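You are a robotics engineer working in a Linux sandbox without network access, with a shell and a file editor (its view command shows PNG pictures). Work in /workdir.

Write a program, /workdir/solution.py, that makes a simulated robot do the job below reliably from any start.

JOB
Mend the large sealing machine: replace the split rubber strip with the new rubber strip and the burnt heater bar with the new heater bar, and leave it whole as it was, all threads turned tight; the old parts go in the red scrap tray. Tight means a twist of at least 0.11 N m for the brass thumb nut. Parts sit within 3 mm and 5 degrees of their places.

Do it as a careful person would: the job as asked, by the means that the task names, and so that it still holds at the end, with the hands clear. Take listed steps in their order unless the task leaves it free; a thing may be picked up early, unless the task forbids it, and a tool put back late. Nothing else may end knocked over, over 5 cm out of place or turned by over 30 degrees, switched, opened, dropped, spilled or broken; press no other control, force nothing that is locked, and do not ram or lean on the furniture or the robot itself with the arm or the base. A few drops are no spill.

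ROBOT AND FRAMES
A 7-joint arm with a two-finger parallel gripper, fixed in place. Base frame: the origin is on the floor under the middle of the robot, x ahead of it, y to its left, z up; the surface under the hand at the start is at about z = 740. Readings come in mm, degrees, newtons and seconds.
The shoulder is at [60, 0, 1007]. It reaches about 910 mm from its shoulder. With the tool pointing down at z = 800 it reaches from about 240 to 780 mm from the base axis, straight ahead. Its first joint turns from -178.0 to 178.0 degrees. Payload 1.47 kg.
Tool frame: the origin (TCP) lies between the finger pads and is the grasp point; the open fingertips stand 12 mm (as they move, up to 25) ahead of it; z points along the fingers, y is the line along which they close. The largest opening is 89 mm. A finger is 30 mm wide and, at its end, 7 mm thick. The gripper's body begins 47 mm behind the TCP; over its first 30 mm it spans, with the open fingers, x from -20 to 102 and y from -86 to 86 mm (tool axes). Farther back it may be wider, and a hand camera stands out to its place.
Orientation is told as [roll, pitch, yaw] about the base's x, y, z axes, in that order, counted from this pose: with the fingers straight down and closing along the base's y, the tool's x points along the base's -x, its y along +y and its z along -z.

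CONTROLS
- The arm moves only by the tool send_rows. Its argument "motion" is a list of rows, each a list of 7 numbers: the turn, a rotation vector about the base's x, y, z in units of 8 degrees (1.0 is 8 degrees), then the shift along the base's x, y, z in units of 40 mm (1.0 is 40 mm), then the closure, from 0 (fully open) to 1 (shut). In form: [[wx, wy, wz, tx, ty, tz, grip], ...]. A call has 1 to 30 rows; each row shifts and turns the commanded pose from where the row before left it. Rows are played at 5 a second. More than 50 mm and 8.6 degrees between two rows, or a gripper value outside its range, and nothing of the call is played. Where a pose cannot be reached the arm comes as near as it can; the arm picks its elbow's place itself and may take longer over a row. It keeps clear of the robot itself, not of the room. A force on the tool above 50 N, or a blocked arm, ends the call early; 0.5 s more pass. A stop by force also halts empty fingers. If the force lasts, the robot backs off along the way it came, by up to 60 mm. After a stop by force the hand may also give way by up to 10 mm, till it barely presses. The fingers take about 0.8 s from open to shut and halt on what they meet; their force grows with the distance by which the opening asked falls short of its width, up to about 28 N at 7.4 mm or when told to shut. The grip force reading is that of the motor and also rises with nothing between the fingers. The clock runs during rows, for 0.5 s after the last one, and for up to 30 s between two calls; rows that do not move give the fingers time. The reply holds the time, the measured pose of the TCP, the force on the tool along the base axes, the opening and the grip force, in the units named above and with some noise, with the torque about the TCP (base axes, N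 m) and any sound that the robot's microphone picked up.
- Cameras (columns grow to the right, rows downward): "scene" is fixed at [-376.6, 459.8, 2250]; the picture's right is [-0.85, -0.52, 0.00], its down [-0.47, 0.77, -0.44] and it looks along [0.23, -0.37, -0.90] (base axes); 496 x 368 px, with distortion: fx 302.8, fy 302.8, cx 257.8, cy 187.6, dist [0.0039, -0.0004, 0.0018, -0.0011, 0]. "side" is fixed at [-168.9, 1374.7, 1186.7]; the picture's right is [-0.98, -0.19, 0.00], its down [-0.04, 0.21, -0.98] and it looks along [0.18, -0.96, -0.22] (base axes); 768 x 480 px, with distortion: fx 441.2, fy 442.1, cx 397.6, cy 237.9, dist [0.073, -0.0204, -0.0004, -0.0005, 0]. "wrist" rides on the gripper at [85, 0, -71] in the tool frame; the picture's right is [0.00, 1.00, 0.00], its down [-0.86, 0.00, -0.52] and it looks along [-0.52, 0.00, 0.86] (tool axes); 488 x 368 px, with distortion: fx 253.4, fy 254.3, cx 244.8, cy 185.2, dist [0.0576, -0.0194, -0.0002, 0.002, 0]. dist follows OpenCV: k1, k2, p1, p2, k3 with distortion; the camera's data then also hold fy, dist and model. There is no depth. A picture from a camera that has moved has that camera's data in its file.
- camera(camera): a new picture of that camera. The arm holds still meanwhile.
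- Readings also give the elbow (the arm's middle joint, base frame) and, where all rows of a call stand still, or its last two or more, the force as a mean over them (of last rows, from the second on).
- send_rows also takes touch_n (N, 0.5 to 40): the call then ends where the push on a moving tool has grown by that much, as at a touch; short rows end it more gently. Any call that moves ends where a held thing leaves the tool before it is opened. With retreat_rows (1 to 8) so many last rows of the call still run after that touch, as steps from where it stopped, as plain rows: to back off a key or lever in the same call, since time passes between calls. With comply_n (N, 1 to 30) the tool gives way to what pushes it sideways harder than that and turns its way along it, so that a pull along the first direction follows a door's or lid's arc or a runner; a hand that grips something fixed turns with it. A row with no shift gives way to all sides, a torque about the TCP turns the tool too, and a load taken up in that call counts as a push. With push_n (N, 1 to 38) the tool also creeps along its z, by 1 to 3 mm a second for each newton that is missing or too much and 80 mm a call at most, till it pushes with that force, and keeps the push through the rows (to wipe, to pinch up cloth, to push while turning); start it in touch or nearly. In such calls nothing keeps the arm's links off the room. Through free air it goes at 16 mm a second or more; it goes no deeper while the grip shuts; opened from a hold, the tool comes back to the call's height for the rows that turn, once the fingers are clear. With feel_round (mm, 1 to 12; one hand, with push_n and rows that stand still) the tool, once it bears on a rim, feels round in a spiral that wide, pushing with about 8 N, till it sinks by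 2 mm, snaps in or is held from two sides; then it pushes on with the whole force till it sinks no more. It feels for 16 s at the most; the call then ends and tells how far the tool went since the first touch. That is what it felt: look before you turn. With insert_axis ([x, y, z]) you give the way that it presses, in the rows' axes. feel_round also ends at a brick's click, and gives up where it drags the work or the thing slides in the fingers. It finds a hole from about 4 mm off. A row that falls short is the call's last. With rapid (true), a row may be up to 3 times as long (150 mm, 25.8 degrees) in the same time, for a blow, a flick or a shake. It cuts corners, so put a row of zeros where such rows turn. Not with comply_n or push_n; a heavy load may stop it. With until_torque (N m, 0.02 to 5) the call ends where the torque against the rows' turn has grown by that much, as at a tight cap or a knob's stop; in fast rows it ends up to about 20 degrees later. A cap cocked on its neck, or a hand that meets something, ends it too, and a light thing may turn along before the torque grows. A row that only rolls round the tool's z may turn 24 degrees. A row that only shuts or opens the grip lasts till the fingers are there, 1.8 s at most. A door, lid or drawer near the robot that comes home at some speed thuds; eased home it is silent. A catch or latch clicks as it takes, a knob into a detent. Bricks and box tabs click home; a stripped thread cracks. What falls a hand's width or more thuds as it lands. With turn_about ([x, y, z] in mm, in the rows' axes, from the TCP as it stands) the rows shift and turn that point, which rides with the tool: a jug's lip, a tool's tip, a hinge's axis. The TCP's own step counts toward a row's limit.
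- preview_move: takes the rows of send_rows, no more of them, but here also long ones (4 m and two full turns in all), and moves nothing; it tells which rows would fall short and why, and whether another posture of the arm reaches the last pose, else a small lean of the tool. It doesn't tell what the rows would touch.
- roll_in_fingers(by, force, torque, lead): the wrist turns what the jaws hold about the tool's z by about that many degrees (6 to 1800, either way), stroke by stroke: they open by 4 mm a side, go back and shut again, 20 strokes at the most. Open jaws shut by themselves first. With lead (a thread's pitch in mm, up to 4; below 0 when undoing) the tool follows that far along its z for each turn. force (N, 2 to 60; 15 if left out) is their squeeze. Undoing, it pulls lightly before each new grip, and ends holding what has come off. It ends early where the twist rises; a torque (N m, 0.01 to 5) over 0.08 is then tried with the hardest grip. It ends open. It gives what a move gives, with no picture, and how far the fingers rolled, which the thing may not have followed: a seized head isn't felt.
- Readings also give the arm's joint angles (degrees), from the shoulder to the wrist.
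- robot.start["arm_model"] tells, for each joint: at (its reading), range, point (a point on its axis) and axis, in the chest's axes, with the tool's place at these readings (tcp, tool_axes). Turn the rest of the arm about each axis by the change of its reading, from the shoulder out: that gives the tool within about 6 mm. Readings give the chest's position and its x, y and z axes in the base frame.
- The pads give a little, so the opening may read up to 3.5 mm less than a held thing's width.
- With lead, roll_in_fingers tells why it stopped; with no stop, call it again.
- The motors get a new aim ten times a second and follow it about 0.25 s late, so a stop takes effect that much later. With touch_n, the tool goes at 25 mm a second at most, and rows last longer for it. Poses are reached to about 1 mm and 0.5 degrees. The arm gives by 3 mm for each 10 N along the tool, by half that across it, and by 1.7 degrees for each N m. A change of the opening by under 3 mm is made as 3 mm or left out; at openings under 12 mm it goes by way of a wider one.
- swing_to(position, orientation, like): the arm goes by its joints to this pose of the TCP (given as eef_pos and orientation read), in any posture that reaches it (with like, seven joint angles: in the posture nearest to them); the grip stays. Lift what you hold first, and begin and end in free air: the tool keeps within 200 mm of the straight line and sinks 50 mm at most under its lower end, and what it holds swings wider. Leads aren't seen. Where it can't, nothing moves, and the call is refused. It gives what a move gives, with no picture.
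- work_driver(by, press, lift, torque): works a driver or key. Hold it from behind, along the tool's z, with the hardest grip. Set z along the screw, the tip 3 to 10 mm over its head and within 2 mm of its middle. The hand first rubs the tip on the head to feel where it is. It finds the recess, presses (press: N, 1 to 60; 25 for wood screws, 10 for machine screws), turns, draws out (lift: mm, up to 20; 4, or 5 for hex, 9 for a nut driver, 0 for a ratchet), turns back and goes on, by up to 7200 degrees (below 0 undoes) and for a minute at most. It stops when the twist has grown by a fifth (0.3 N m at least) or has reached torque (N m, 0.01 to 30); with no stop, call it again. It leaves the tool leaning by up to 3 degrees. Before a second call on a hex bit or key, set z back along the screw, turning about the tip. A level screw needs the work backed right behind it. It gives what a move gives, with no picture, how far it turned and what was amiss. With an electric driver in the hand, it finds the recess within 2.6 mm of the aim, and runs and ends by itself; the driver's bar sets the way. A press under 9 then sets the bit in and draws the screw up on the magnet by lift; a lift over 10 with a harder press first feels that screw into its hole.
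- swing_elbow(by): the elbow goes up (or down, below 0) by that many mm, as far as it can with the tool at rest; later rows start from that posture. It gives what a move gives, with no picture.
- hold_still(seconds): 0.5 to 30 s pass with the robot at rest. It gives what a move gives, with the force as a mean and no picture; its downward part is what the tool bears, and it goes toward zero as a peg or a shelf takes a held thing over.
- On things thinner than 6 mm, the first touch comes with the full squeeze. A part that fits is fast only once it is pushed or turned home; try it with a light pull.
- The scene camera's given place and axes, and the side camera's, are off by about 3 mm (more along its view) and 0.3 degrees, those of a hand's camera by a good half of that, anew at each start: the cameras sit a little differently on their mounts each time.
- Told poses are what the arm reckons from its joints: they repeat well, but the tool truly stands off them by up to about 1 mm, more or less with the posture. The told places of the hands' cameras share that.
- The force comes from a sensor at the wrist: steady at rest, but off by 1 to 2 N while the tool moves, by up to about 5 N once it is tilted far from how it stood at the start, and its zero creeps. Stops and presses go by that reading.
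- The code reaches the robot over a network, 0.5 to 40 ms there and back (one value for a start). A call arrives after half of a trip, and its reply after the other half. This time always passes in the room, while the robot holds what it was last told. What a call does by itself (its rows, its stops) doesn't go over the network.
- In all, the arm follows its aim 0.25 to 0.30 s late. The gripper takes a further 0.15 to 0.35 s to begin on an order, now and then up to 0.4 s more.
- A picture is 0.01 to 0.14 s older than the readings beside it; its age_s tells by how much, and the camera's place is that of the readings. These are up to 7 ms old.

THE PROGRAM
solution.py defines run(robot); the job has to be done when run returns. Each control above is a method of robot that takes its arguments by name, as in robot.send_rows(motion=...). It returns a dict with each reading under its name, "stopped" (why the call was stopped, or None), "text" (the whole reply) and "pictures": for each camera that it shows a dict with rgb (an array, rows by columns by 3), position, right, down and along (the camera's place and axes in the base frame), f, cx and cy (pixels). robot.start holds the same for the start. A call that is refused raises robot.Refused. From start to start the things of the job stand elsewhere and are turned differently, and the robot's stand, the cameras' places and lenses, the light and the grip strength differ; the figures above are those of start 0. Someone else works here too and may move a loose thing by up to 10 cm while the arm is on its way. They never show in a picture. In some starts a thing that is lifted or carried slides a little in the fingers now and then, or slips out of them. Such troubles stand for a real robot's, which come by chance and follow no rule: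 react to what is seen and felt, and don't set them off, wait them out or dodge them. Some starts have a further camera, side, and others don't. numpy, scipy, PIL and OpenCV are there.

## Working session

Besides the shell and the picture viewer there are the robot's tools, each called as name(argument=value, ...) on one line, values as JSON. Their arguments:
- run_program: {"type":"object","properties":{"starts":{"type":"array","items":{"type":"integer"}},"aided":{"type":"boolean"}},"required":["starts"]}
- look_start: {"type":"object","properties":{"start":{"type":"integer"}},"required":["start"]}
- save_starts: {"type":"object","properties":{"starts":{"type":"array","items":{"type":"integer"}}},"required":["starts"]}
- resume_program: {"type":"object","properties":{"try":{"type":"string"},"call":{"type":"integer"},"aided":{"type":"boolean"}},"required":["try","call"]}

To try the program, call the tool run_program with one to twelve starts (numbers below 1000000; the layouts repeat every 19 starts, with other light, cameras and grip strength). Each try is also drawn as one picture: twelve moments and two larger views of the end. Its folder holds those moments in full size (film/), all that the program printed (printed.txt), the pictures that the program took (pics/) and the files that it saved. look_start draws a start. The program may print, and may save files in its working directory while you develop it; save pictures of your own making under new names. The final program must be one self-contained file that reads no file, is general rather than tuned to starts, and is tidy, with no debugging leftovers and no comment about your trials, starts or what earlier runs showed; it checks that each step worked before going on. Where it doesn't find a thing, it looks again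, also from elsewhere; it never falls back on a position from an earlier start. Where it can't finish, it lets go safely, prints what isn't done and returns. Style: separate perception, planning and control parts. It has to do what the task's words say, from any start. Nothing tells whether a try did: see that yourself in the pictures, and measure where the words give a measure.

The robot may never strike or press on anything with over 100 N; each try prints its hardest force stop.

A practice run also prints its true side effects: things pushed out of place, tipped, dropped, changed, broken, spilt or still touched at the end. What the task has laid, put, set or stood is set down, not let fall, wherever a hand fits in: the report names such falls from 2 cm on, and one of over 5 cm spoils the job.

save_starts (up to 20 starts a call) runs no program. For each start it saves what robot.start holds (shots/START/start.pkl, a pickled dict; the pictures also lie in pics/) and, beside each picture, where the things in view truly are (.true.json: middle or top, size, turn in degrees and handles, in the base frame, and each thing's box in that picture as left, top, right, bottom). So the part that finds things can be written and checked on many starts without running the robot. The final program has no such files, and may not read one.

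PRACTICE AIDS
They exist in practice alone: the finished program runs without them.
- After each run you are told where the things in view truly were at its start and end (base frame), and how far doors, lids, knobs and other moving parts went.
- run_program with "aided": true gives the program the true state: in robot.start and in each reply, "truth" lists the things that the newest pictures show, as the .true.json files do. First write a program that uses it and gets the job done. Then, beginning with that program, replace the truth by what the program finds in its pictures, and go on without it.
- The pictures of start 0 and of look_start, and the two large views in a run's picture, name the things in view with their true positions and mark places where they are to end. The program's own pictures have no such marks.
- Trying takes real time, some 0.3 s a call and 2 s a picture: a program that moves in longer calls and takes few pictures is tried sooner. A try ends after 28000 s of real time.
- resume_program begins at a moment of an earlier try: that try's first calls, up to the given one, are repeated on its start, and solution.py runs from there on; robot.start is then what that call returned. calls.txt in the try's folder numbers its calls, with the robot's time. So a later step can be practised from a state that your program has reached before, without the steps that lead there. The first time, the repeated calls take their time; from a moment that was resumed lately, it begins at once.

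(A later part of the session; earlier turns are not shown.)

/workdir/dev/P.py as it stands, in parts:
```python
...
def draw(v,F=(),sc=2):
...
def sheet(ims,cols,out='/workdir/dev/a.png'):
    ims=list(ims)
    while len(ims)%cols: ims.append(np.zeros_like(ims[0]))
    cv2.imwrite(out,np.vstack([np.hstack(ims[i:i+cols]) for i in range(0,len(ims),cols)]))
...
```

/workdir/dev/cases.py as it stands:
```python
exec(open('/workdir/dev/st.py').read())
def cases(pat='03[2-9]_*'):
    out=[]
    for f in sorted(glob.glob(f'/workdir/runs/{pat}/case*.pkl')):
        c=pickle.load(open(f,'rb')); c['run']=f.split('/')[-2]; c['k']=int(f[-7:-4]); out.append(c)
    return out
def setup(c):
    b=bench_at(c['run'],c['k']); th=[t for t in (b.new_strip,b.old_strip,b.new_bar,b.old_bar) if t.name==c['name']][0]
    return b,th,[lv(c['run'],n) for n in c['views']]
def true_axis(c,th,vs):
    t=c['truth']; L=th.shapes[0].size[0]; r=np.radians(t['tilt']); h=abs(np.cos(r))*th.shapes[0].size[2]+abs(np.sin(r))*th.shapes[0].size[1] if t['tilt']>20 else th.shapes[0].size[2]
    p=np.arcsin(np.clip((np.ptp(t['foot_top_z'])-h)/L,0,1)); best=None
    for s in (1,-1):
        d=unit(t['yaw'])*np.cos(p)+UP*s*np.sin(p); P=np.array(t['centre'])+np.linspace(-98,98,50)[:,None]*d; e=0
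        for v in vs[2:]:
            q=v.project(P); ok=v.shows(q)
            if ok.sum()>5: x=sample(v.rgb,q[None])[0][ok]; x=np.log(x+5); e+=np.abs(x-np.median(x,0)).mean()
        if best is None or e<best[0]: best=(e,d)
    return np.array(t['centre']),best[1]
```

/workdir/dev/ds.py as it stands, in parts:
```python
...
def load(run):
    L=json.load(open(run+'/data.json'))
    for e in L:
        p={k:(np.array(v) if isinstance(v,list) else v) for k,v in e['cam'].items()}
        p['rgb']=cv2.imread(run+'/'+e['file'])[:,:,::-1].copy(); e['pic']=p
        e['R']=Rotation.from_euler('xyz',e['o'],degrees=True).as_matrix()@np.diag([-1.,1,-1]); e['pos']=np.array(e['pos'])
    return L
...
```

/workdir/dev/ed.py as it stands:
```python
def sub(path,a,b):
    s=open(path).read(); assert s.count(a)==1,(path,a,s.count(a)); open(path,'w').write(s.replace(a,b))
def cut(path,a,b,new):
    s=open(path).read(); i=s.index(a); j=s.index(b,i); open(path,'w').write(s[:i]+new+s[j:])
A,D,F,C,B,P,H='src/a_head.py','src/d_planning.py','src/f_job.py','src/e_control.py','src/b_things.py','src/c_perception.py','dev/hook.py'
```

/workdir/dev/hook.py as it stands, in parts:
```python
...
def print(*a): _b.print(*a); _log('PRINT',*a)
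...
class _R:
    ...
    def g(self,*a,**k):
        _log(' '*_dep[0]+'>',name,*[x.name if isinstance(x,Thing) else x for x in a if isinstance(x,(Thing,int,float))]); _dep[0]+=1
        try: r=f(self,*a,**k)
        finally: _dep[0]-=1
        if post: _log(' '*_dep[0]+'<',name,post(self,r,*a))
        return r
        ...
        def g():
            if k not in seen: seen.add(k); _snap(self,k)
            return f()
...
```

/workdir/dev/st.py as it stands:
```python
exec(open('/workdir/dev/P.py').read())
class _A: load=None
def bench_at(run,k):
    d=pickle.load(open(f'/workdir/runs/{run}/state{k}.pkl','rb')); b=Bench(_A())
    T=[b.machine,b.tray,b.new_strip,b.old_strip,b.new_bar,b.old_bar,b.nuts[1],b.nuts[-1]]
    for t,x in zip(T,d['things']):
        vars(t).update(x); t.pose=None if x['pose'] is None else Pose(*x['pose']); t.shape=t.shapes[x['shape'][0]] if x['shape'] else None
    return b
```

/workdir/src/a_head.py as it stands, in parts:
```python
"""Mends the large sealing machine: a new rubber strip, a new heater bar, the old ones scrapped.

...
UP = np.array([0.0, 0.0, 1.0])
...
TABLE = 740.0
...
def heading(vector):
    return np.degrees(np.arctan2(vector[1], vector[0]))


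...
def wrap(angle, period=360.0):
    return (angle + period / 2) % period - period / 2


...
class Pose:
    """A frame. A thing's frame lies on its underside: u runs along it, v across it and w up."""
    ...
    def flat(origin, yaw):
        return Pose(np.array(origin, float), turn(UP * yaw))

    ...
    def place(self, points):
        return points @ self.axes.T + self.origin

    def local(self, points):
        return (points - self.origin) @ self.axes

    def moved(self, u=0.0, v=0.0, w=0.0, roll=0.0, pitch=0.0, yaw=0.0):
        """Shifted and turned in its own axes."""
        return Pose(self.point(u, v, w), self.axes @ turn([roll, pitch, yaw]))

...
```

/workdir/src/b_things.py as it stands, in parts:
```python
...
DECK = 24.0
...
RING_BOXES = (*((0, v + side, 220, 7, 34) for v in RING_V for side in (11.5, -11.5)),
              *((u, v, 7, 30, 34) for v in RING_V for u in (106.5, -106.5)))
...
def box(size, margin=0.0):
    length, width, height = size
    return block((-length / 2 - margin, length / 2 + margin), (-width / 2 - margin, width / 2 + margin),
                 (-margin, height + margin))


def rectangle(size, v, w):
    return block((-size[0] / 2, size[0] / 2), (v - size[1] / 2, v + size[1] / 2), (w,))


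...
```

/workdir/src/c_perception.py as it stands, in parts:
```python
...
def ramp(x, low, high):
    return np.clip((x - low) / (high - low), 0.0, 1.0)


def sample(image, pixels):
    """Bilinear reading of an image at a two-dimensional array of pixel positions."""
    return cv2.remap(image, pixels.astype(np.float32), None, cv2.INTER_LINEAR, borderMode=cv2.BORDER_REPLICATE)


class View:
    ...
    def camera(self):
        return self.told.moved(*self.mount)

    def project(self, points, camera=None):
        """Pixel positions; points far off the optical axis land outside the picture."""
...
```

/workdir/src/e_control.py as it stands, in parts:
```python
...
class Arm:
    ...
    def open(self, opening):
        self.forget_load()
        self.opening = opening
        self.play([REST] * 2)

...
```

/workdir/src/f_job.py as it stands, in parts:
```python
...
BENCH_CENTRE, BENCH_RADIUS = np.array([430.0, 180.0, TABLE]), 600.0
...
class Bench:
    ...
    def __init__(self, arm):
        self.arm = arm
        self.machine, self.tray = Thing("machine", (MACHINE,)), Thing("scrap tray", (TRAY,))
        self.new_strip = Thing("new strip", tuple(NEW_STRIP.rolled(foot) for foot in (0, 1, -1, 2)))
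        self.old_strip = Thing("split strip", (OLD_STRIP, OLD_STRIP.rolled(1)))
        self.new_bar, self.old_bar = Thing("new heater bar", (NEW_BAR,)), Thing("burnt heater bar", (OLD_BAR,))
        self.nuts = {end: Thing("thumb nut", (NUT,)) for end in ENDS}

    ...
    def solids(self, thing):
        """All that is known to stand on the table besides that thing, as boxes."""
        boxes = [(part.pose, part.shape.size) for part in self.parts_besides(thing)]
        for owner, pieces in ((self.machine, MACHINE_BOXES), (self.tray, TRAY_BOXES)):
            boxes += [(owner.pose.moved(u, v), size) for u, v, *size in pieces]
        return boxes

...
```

```bash
cd /workdir; cat > dev/loc.py <<'EOF'
exec(open('/workdir/dev/cases.py').read())
PAINT={'split strip':((-0.6,-0.16,-0.26),(-0.08,-0.085,-0.14)),'new strip':((-1.4,-0.22,-0.37),(-0.4,-0.15,-0.26)),
 'burnt heater bar':((-1.4,-0.03,-0.18),(-0.3,0.08,-0.03)),'new heater bar':((-0.1,-0.2,-0.33),(0.75,-0.03,0.1))}
TAB={'burnt heater bar':((-1.5,0.02,0.22),(0.1,0.22,0.6)),'new heater bar':((-1.0,0.0,0.55),(0.3,0.14,1.0))}
TONE_STEP=np.float32([0.15,0.04,0.06])
RC=BENCH_CENTRE[:2]-1000
def relief(solids,margin):
    heights=np.full((2000,2000),TABLE,np.float32)
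    for pose,size in sorted(solids,key=lambda s:s[0].origin[2]+s[1][2]):
        corners=pose.place(rectangle(np.add(size,2*margin),0,0))[:,:2]-RC
        cv2.fillConvexPoly(heights,cv2.convexHull(np.int32(corners.round())),pose.origin[2]+size[2])
    return heights
def likeness(tones,paint):
    off=(tones-np.clip(tones,*np.float32(paint)))/TONE_STEP
    return np.exp(-(off**2).sum(-1))
PR=dict(floor=.04,fl2=.1,ew=.5,neutral=.3,ps=8.,e0=.25,lo=.7,hi=2.2)
class Loc:
    def __init__(s,name,length,views,solids):
        s.views,s.length=views,length; s.tab=TAB.get(name)
        s.wide,s.narrow=relief(solids,6),relief(solids,-1)
        s.maps=[]
        for v in views:
            T=np.dstack([v.tones[k] for k in('light','red','yellow')]); m=np.dstack([T/TONE_STEP,likeness(T,PAINT[name])])
            m[v.clear==0]=np.nan
            tab=None
            if s.tab:
                tab=cv2.blur(likeness(T,s.tab),(3,3)); tab[v.clear==0]=np.nan
            s.maps.append((np.float32(m),tab))
    def line(s,X,u):
        d=np.column_stack([np.cos(X[:,3]),np.sin(X[:,3]),X[:,4]]); d/=np.linalg.norm(d,axis=1,keepdims=True)
        return X[:,None,:3]+np.asarray(u)[:,None]*d[:,None],d
    def bed(s,X):
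        u=np.linspace(-.5,.5,20)*s.length; g=sample(s.wide,s.line(X,u)[0][...,:2]-RC)
        sl=(g[:,None,10:]-g[:,:10,None])/(u[10:]-u[:10,None]); mid=(g[:,None,10:]-sl*u[10:]).reshape(len(X),-1); k=mid.argmax(1); i=np.arange(len(X))
        X[:,2]=mid[i,k]+6.5; X[:,4]=sl.reshape(len(X),-1)[i,k]
    def score(s,X,parts=False):
        P,d=s.line(X,np.linspace(-.5,.5,60)*s.length); under=P[...,2]-6.5
        sink=np.maximum((sample(s.narrow,P[...,:2]-RC)-under).max(1),0)
        gap=under-sample(s.wide,P[...,:2]-RC); hover=np.maximum(np.maximum(gap[:,:33].min(1),gap[:,27:].min(1)),0)
        tot=np.log(.3+.7*np.exp(-(sink**2+hover**2)/PR['ps']**2)); out=[tot]
        P=s.line(X,np.linspace(-96,96,13))[0]
        for v,(m,tab) in zip(s.views,s.maps):
            side=np.cross(d,X[:,:3]-v.camera.origin); side/=np.linalg.norm(side,axis=1,keepdims=True)
            def read(im,P,o=0): return sample(im,v.project(P+o*side[:,None]))
            def edge(a,b): return a[...,3]*(PR['e0']+(1-PR['e0'])*ramp(np.linalg.norm(a[...,:3]-b[...,:3],axis=-1),PR['lo'],PR['hi']))
            body=np.nan_to_num(np.sqrt(edge(read(m,P,3.5),read(m,P,10.5))*edge(read(m,P,-3.5),read(m,P,-10.5))),nan=PR['neutral']).mean(1)
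            if tab is None: ends=np.nan_to_num(edge(read(m,s.line(X,(-101,101))[0]),read(m,s.line(X,(-110,110))[0])),nan=PR['neutral'])
            else:
                E=s.line(X,(-128,-119,-110,110,119,128))[0]
                ends=np.nan_to_num(np.max([read(tab,E,o) for o in(-5,0,5)],0),nan=PR['neutral']).reshape(-1,2,3).mean(2)
            x=(np.log(body+PR['floor'])+PR['ew']*np.log(ends+PR['fl2']).sum(1))/len(s.views); tot=tot+x; out+=[body,ends]
        return out if parts else tot
    def run(s,centre,radius,seed=0):
        rng=np.random.default_rng(seed); n=30000
        X=np.zeros((n,5)); X[:,:2]=centre[:2]+rng.uniform(-radius,radius,(n,2)); X[:,3]=rng.uniform(0,np.pi,n); s.bed(X)
        sc=s.score(X)
        for keep,w in zip((150,100,60,30,15,8,4,1),np.geomspace(1,.25,8)):
            X=X[np.argsort(-sc)[:keep]]; k=int(5000/keep); N=rng.normal(size=(keep,k,5))*w*(20,3,5,.03,.05); N[:,0]=0
            c,sn=np.cos(X[:,3:4]),np.sin(X[:,3:4]); N[...,0],N[...,1]=c*N[...,0]-sn*N[...,1],sn*N[...,0]+c*N[...,1]
            Y=X[:,None]+N; S=s.score(Y.reshape(-1,5)).reshape(keep,k); X=Y[np.arange(keep),S.argmax(1)]; sc=S.max(1)
        W=np.exp((S[0]-sc[0])/.04); return np.exp(sc[0]),W@Y[0]/W.sum()
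def one(a):
    i,sel=a; c=CS[i]; b,th,vs=setup(c); ctr,d=true_axis(c,th,vs); L=Loc(c['name'],th.shapes[0].size[0],[vs[j] for j in sel],b.solids(th))
    sc,X=L.run(c['c'],130); P,e=L.line(X[None],[0]); e=e[0]*np.sign(e[0]@d); f=Pose.flat(ctr,heading(d)); u,v,w=f.local(X[:3])
    T=np.array([[*ctr,np.radians(heading(d)),d[2]/np.hypot(*d[:2])]])
    return i,c['name'],c['truth']['tilt'],sc,np.exp(L.score(T)[0]),u,v,w,wrap(heading(e)-heading(d)),np.degrees(e[2]-d[2])
CS=cases()
if __name__=='__main__':
    from multiprocessing import Pool
    import time; t=time.time(); cv2.setNumThreads(1)
    sel=eval(sys.argv[1]); PR.update(eval(sys.argv[2]) if len(sys.argv)>2 else {})
    with Pool(2) as p: R=p.map(one,[(i,sel) for i in range(len(CS)) if i!=44])
    E=np.array([r[5:] for r in R]); bad=(abs(E)>(8,2.5,4,2,3)).any(1)
    for r,x in zip(R,bad):
        if x: print(r[0],r[1],r[2],'sc %.2f true %.2f  u%.1f v%.1f w%.1f yaw%.1f p%.1f'%r[3:])
    print('bad',bad.sum(),'of',len(R),'mean',E[~bad].mean(0),'sd',E[~bad].std(0),'scores',np.percentile([r[3] for r,x in zip(R,bad) if not x],[0,5,25,50]),f'{time.time()-t:.0f}s')
EOF
OMP_NUM_THREADS=1 python dev/loc.py "(2,3)"
```

```text
0 split strip 10 sc 0.34 true 0.81  u-76.3 v1.9 w0.0 yaw-1.7 p13.1
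2 split strip 90 sc 0.31 true 0.79  u-89.6 v-2.7 w5.2 yaw5.2 p-0.1
3 split strip 95 sc 0.49 true 1.11  u-76.2 v-0.3 w-10.3 yaw-1.6 p2.8
6 new strip 90 sc 1.14 true 1.07  u0.8 v-1.1 w4.8 yaw0.0 p-1.8
7 burnt heater bar 1 sc 0.63 true 0.28  u-2.8 v-0.2 w6.2 yaw-0.3 p-1.0
8 burnt heater bar 19 sc 0.52 true 0.17  u-1.5 v-2.9 w4.2 yaw0.2 p-0.7
9 burnt heater bar 101 sc 0.53 true 0.05  u2.9 v-0.9 w4.3 yaw1.0 p-2.4
10 burnt heater bar 123 sc 0.49 true 0.03  u-0.1 v-3.1 w6.7 yaw-1.0 p-8.6
11 burnt heater bar 177 sc 1.02 true 0.49  u-1.0 v1.4 w1.6 yaw0.3 p5.6
13 split strip 172 sc 0.28 true 0.83  u70.5 v-1.1 w9.5 yaw-2.2 p-6.7
19 split strip 177 sc 1.11 true 0.19  u-1.0 v-0.2 w1.7 yaw0.3 p5.9
21 new strip 0 sc 0.31 true 0.21  u-97.1 v-138.3 w16.3 yaw-6.4 p0.3
25 new strip 90 sc 0.33 true 1.09  u79.7 v0.3 w2.6 yaw-0.5 p-0.2
27 burnt heater bar 145 sc 0.65 true 0.36  u5.5 v2.4 w6.6 yaw0.4 p-1.2
29 burnt heater bar 177 sc 1.06 true 0.52  u0.5 v0.6 w2.3 yaw-0.5 p5.8
30 burnt heater bar 167 sc 0.86 true 0.56  u-1.2 v-0.2 w4.3 yaw0.2 p0.3
41 new strip 90 sc 1.10 true 0.77  u1.9 v4.8 w1.8 yaw-3.8 p-0.3
45 burnt heater bar 90 sc 0.77 true 0.06  u2.7 v-0.3 w2.4 yaw-0.5 p-11.9
47 burnt heater bar 69 sc 0.40 true 0.03  u3.4 v-3.3 w2.3 yaw-0.7 p-11.1
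49 burnt heater bar 180 sc 0.79 true 0.45  u-4.9 v1.8 w4.1 yaw-1.2 p3.4
52 split strip 7 sc 0.51 true 0.64  u-71.6 v-0.4 w7.4 yaw-0.9 p0.2
53 split strip 91 sc 0.36 true 0.87  u-39.4 v-6.0 w2.3 yaw4.9 p12.9
56 new strip 0 sc 0.49 true 0.54  u-6.2 v-60.1 w33.8 yaw0.0 p0.3
57 burnt heater bar 8 sc 0.60 true 0.24  u0.3 v-0.8 w4.6 yaw0.0 p-1.9
58 burnt heater bar 88 sc 0.64 true 0.28  u3.0 v0.2 w6.0 yaw-0.1 p-0.1
59 burnt heater bar 177 sc 1.12 true 0.32  u-0.6 v-1.6 w2.3 yaw0.7 p6.4
61 burnt heater bar 175 sc 1.03 true 0.69  u0.2 v-1.6 w5.6 yaw0.2 p0.6
66 new strip 0 sc 0.37 true 0.48  u4.2 v75.1 w35.2 yaw-7.4 p-0.9
69 burnt heater bar 12 sc 0.51 true 0.27  u-4.1 v-0.6 w7.3 yaw-0.8 p1.1
70 burnt heater bar 90 sc 1.03 true 0.58  u1.4 v0.1 w5.4 yaw-0.0 p-0.2
72 new heater bar 152 sc 1.10 true 0.65  u-0.4 v-2.8 w2.9 yaw-0.5 p0.8
73 new heater bar 178 sc 1.00 true 0.27  u-3.7 v-0.8 w9.0 yaw0.1 p-1.6
bad 32 of 75 mean [-0.07 -0.01  1.93  0.    0.01] sd [1.35 0.75 0.95 0.43 0.95] scores [0.6  0.87 1.09 1.12] 103s
```

```bash
cd /workdir; python - <<'EOF'
exec(open('dev/ed.py').read()); f='dev/loc.py'
cut(f,'        for keep,w in zip(','def one(a)','''        for keep,w in zip((200,120,80,50,30,15,8,4,2,1),np.geomspace(1,.25,10)):
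            X=X[np.argsort(-sc)[:keep]]; k=int(4000/keep); N=rng.normal(size=(keep,k,5))*w*(70,4,6,.04,.07)*rng.uniform(size=(keep,k,5)); N[:,0]=0
            d=s.line(X,[0])[1][:,None]; Y=X[:,None]+N*(0,0,1,1,1); Y[...,:3]+=N[...,:1]*d+N[...,1:2]*np.cross(UP,d)
            S=s.score(Y.reshape(-1,5)).reshape(keep,k); X=Y[np.arange(keep),S.argmax(1)]; sc=S.max(1)
        W=np.exp((S[0]-sc[0])/.04); return np.exp(sc[0]),W@Y[0]/W.sum()
''')
sub(f,'def __init__(s,name,length,views,solids):','def __init__(s,name,length,views,solids,decoys):')
sub(f,"            m[v.clear==0]=np.nan\n","""            known=np.ones(v.clear.shape,np.float32)
            for c in decoys: cv2.fillConvexPoly(known,cv2.convexHull(v.project(c).round().astype(np.int32)),PR['dec'])
            m[...,3]*=known
            m[v.clear==0]=np.nan
""")
sub(f,"PR=dict(","PR=dict(dec=.4,")
sub(f,"b.solids(th))\n","b.solids(th),[b.machine.pose.moved(u,v,DECK).place(box((l,w,t-DECK),1)) for u,v,l,w,t in RING_BOXES]*(c['name']=='new strip'))\n")
sub(f,"return i,c['name']","pickle.dump(X,open(f'/tmp/X{i}.pkl','wb')); return i,c['name']")
sub(f,"(8,2.5,4,2,3)","(8,2.5,5,2,7)")
sub(f,"(-1.4,-0.03,-0.18)","(-1.7,-0.03,-0.18)")
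EOF
OMP_NUM_THREADS=1 python dev/loc.py "(2,3)"
```

```text
7 burnt heater bar 1 sc 0.64 true 0.28  u-3.5 v-0.3 w6.2 yaw0.9 p-0.8
8 burnt heater bar 19 sc 0.52 true 0.17  u-1.9 v-3.0 w4.1 yaw0.1 p-1.2
10 burnt heater bar 123 sc 0.49 true 0.03  u0.1 v-3.1 w7.1 yaw-0.9 p-8.7
21 new strip 0 sc 0.25 true 0.21  u-98.2 v-134.7 w19.6 yaw-3.9 p2.6
27 burnt heater bar 145 sc 0.66 true 0.36  u5.9 v2.3 w6.9 yaw0.3 p-1.3
41 new strip 90 sc 1.10 true 0.77  u2.3 v4.8 w1.5 yaw-3.7 p-0.1
45 burnt heater bar 90 sc 0.79 true 0.06  u2.7 v-0.4 w2.7 yaw-0.5 p-11.8
47 burnt heater bar 69 sc 0.42 true 0.03  u3.0 v-3.3 w2.6 yaw-0.7 p-11.2
53 split strip 91 sc 0.66 true 0.87  u-15.1 v3.3 w0.2 yaw-2.3 p11.5
54 split strip 96 sc 1.12 true 1.09  u-2.0 v-2.7 w1.9 yaw0.2 p0.6
56 new strip 0 sc 0.25 true 0.54  u-72.5 v-107.8 w32.2 yaw-50.6 p-0.4
58 burnt heater bar 88 sc 0.65 true 0.28  u3.0 v0.2 w5.8 yaw-0.1 p-0.1
61 burnt heater bar 175 sc 1.04 true 0.69  u-0.6 v-1.5 w5.8 yaw0.4 p1.3
66 new strip 0 sc 0.23 true 0.48  u10.4 v91.6 w32.8 yaw-0.7 p2.3
69 burnt heater bar 12 sc 0.52 true 0.27  u-3.7 v-0.5 w8.1 yaw-1.1 p0.2
70 burnt heater bar 90 sc 1.04 true 0.58  u1.4 v-0.0 w5.9 yaw-0.1 p-0.0
72 new heater bar 152 sc 1.10 true 0.65  u-0.3 v-2.6 w4.4 yaw-0.3 p1.3
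73 new heater bar 178 sc 1.01 true 0.27  u-3.2 v-0.8 w9.5 yaw0.0 p-1.7
bad 18 of 75 mean [-0.2  -0.04  2.    0.04  0.39] sd [1.46 0.96 1.18 0.44 1.92] scores [0.54 0.66 1.07 1.12] 98s
```

```bash
cd /workdir; cat > dev/showloc.py <<'EOF'
exec(open('/workdir/dev/cases.py').read())
C=cases(); ims=[]
for i in eval(sys.argv[1]):
    b,th,vs=setup(C[i]); X=pickle.load(open(f'/tmp/X{i}.pkl','rb')); d=np.array([np.cos(X[3]),np.sin(X[3]),X[4]]); d/=np.linalg.norm(d)
    for j in (2,3):
        v=vs[j]; im=draw(v,sc=2)
        for p in v.project(X[:3]+np.linspace(-105,105,15)[:,None]*d): cv2.circle(im,tuple(int(x) for x in p*2),3,(0,255,0),-1)
        q=v.project(np.array(C[i]['truth']['centre'])); cv2.circle(im,tuple(int(x) for x in q*2),4,(0,0,255),-1)
        cv2.putText(im,str(i),(120,130),0,1,(255,0,0),2); ims.append(cv2.resize(im[100:360,100:880],None,fx=.85,fy=.85,interpolation=cv2.INTER_AREA))
sheet(ims,2)
EOF
python dev/showloc.py "(7,10,21,41,53,56,73)"
```

```text
(no output)
```

View /workdir/dev/a.png

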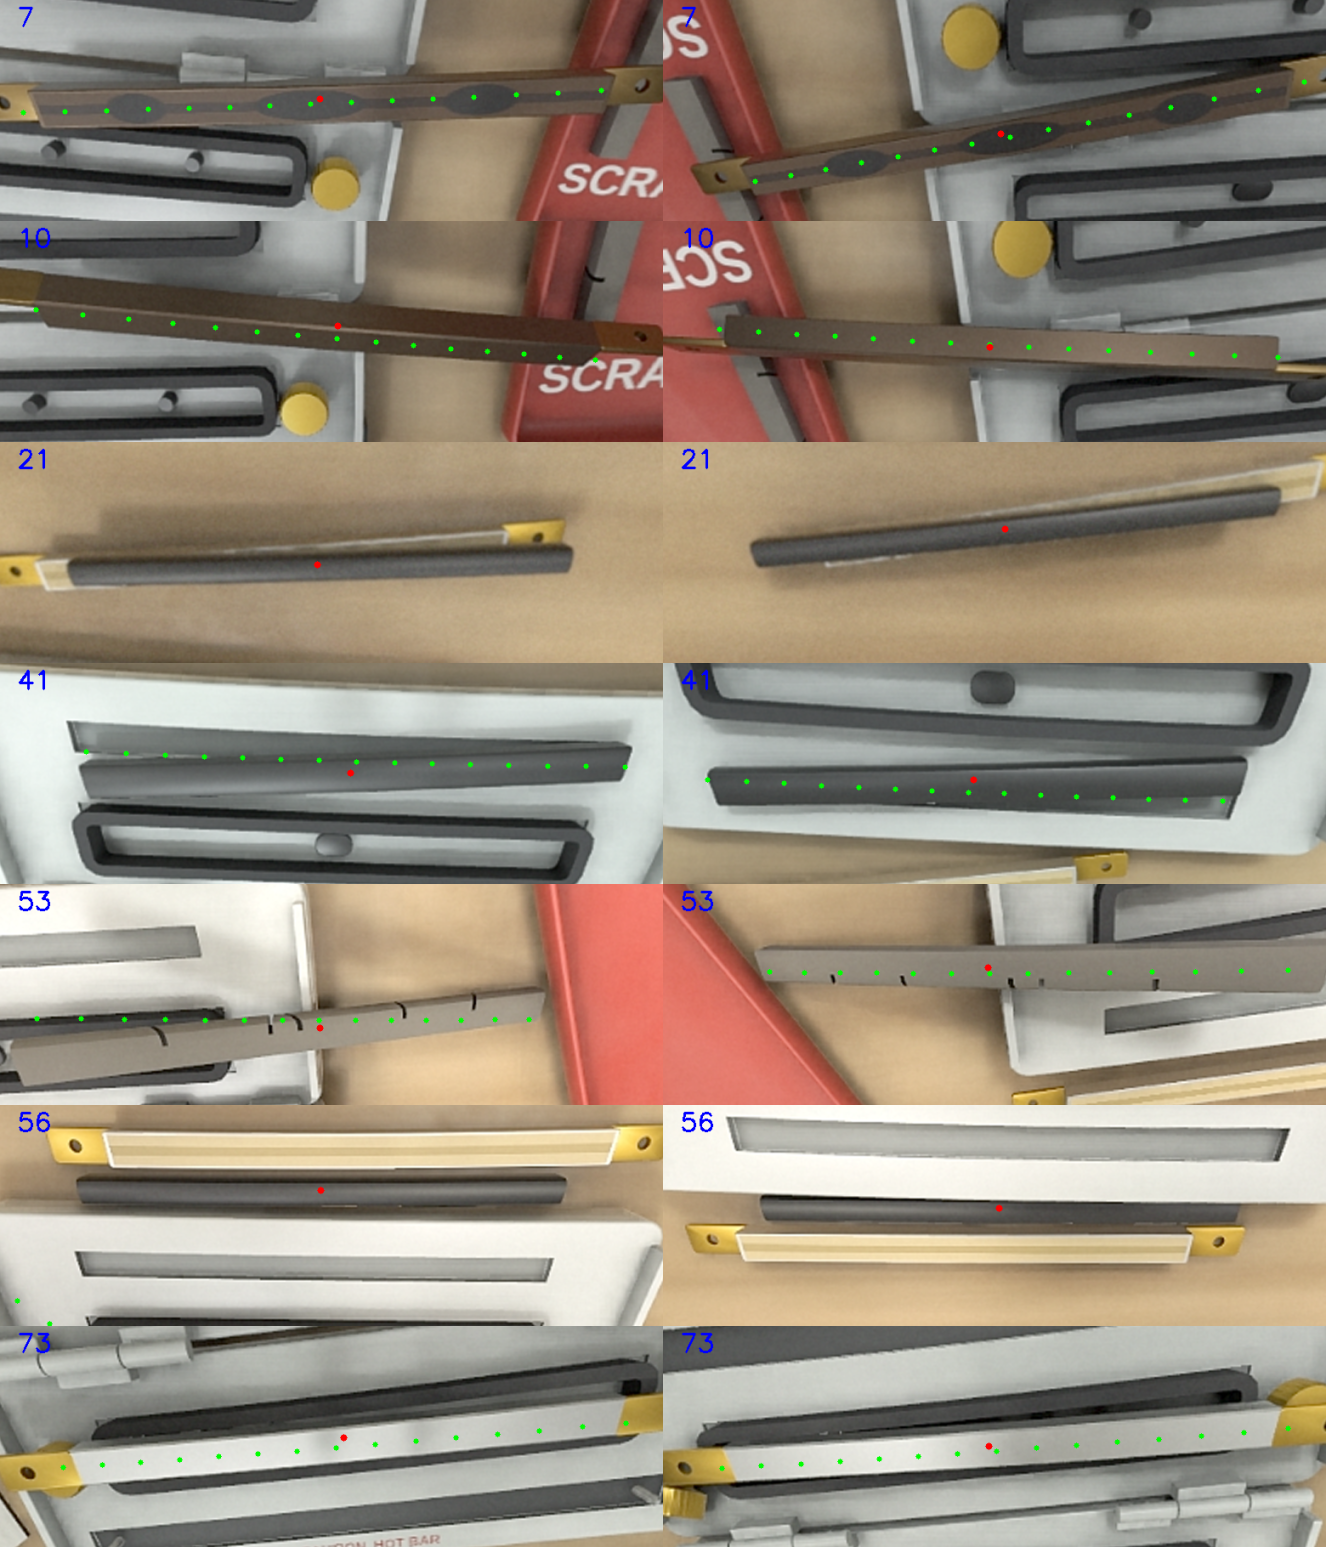

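```bash
cd /workdir; python - <<'EOF'
exec(open('dev/ed.py').read()); f='dev/loc.py'
sub(f,"((-1.4,-0.22,-0.37),(-0.4,-0.15,-0.26))","((-1.6,-0.22,-0.37),(-0.4,-0.1,-0.17))")
sub(f,"((-1.7,-0.03,-0.18),(-0.3,0.08,-0.03))","((-1.7,-0.12,-0.25),(-0.35,0.16,-0.03))")
sub(f,"g=sample(s.wide,s.line(X,u)[0][...,:2]-RC)","g=sample(relief(s.solids,2),s.line(X,u)[0][...,:2]-RC)")
sub(f,"u=np.linspace(-.5,.5,20)*s.length;","u=np.linspace(-.5,.5,20)*s.length;")
sub(f,"s.views,s.length=views,length;","s.views,s.length,s.solids=views,length,solids;")
sub(f,"(sample(s.narrow,P[...,:2]-RC)-under).max(1)","((sample(s.narrow,P[...,:2]-RC)-under)[:,abs(np.linspace(-.5,.5,60)*s.length)<105]).max(1)")
sub(f,"for u,v,l,w,t in RING_BOXES]*(c['name']=='new strip'))","for u,v,l,w,t in RING_BOXES+((0,160,212,11,24),(0,0,268,15,24))]*(c['name'] in('new strip','burnt heater bar')))")
sub(f,"(70,4,6,.04,.07)","(70,4,6,.04,.12)")
sub(f,"u,v,w=f.local(X[:3])","u,v,w=f.local(X[:3]-2*UP)")
sub(f,"(8,2.5,5,2,7)","(8,2.7,3.5,2,7)")
EOF
OMP_NUM_THREADS=1 python dev/loc.py "(2,3)"; OMP_NUM_THREADS=1 python dev/loc.py "(2,3)" "dict(dec=.6,ps=12,e0=.1)"
```

```text
0 split strip 10 sc 0.34 true 0.81  u-76.6 v-4.5 w-3.3 yaw2.9 p13.1
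7 burnt heater bar 1 sc 0.76 true 0.50  u-0.8 v-0.4 w4.0 yaw0.1 p2.0
8 burnt heater bar 19 sc 0.71 true 0.30  u1.6 v-2.8 w2.4 yaw0.5 p1.2
10 burnt heater bar 123 sc 0.48 true 0.03  u0.1 v-3.1 w5.0 yaw-1.0 p-8.8
21 new strip 0 sc 0.27 true 0.53  u-96.8 v-137.3 w15.7 yaw-6.4 p0.6
27 burnt heater bar 145 sc 0.72 true 0.42  u6.6 v2.1 w5.6 yaw0.6 p-2.2
41 new strip 90 sc 0.85 true 0.53  u-0.1 v-2.8 w-0.0 yaw0.4 p-0.3
45 burnt heater bar 90 sc 0.80 true 0.07  u0.5 v1.0 w4.0 yaw0.2 p-9.9
47 burnt heater bar 69 sc 0.41 true 0.03  u3.3 v-3.4 w0.9 yaw-0.7 p-11.2
49 burnt heater bar 180 sc 0.66 true 0.36  u-4.0 v2.9 w2.1 yaw-0.7 p3.3
56 new strip 0 sc 1.14 true 0.68  u1.0 v-0.4 w4.6 yaw-0.3 p-1.0
58 burnt heater bar 88 sc 0.62 true 0.29  u3.0 v0.2 w4.0 yaw-0.1 p-0.0
59 burnt heater bar 177 sc 0.99 true 0.26  u-1.3 v1.3 w0.4 yaw-0.2 p7.0
69 burnt heater bar 12 sc 0.68 true 0.47  u-8.8 v0.8 w2.4 yaw-0.5 p6.9
72 new heater bar 152 sc 1.10 true 0.65  u-1.7 v-2.8 w3.8 yaw0.1 p1.1
bad 15 of 75 mean [ 0.06  0.02 -0.04 -0.01  0.2 ] sd [1.54 0.97 1.27 0.46 1.73] scores [0.57 0.67 1.05 1.11] 100s
2 split strip 90 sc 0.32 true 0.80  u-88.8 v-1.4 w1.1 yaw4.4 p1.1
7 burnt heater bar 1 sc 0.78 true 0.63  u2.4 v0.3 w4.1 yaw-0.2 p-0.1
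9 burnt heater bar 101 sc 0.62 true 0.11  u1.3 v-1.8 w4.3 yaw0.4 p0.2
10 burnt heater bar 123 sc 0.45 true 0.04  u0.6 v-2.6 w6.6 yaw-1.2 p-9.8
11 burnt heater bar 177 sc 0.86 true 0.52  u-0.8 v2.7 w0.2 yaw0.2 p5.6
21 new strip 0 sc 0.29 true 0.53  u-97.1 v-138.5 w14.6 yaw-6.5 p0.4
27 burnt heater bar 145 sc 0.73 true 0.45  u5.9 v2.3 w5.2 yaw0.3 p-1.5
41 new strip 90 sc 0.91 true 0.56  u-0.0 v-2.8 w0.1 yaw0.4 p-0.3
45 burnt heater bar 90 sc 0.81 true 0.09  u0.7 v0.9 w4.3 yaw0.2 p-9.9
47 burnt heater bar 69 sc 0.41 true 0.04  u3.3 v-3.4 w0.8 yaw-0.7 p-11.2
53 split strip 91 sc 0.38 true 0.81  u-46.6 v2.0 w2.1 yaw-1.5 p15.1
56 new strip 0 sc 1.14 true 0.68  u1.7 v-0.3 w3.7 yaw-0.5 p-0.4
58 burnt heater bar 88 sc 0.61 true 0.28  u2.9 v0.2 w4.2 yaw-0.1 p-0.1
59 burnt heater bar 177 sc 1.04 true 0.42  u-1.3 v1.3 w0.4 yaw-0.2 p7.1
61 burnt heater bar 175 sc 1.02 true 0.74  u3.0 v-1.9 w3.8 yaw0.7 p-0.5
70 burnt heater bar 90 sc 0.98 true 0.56  u1.5 v-0.0 w3.8 yaw-0.1 p-0.1
bad 16 of 75 mean [-0.18 -0.    0.12 -0.13  0.14] sd [1.68 0.91 1.16 0.49 1.61] scores [0.6  0.71 1.07 1.12] 100s
```

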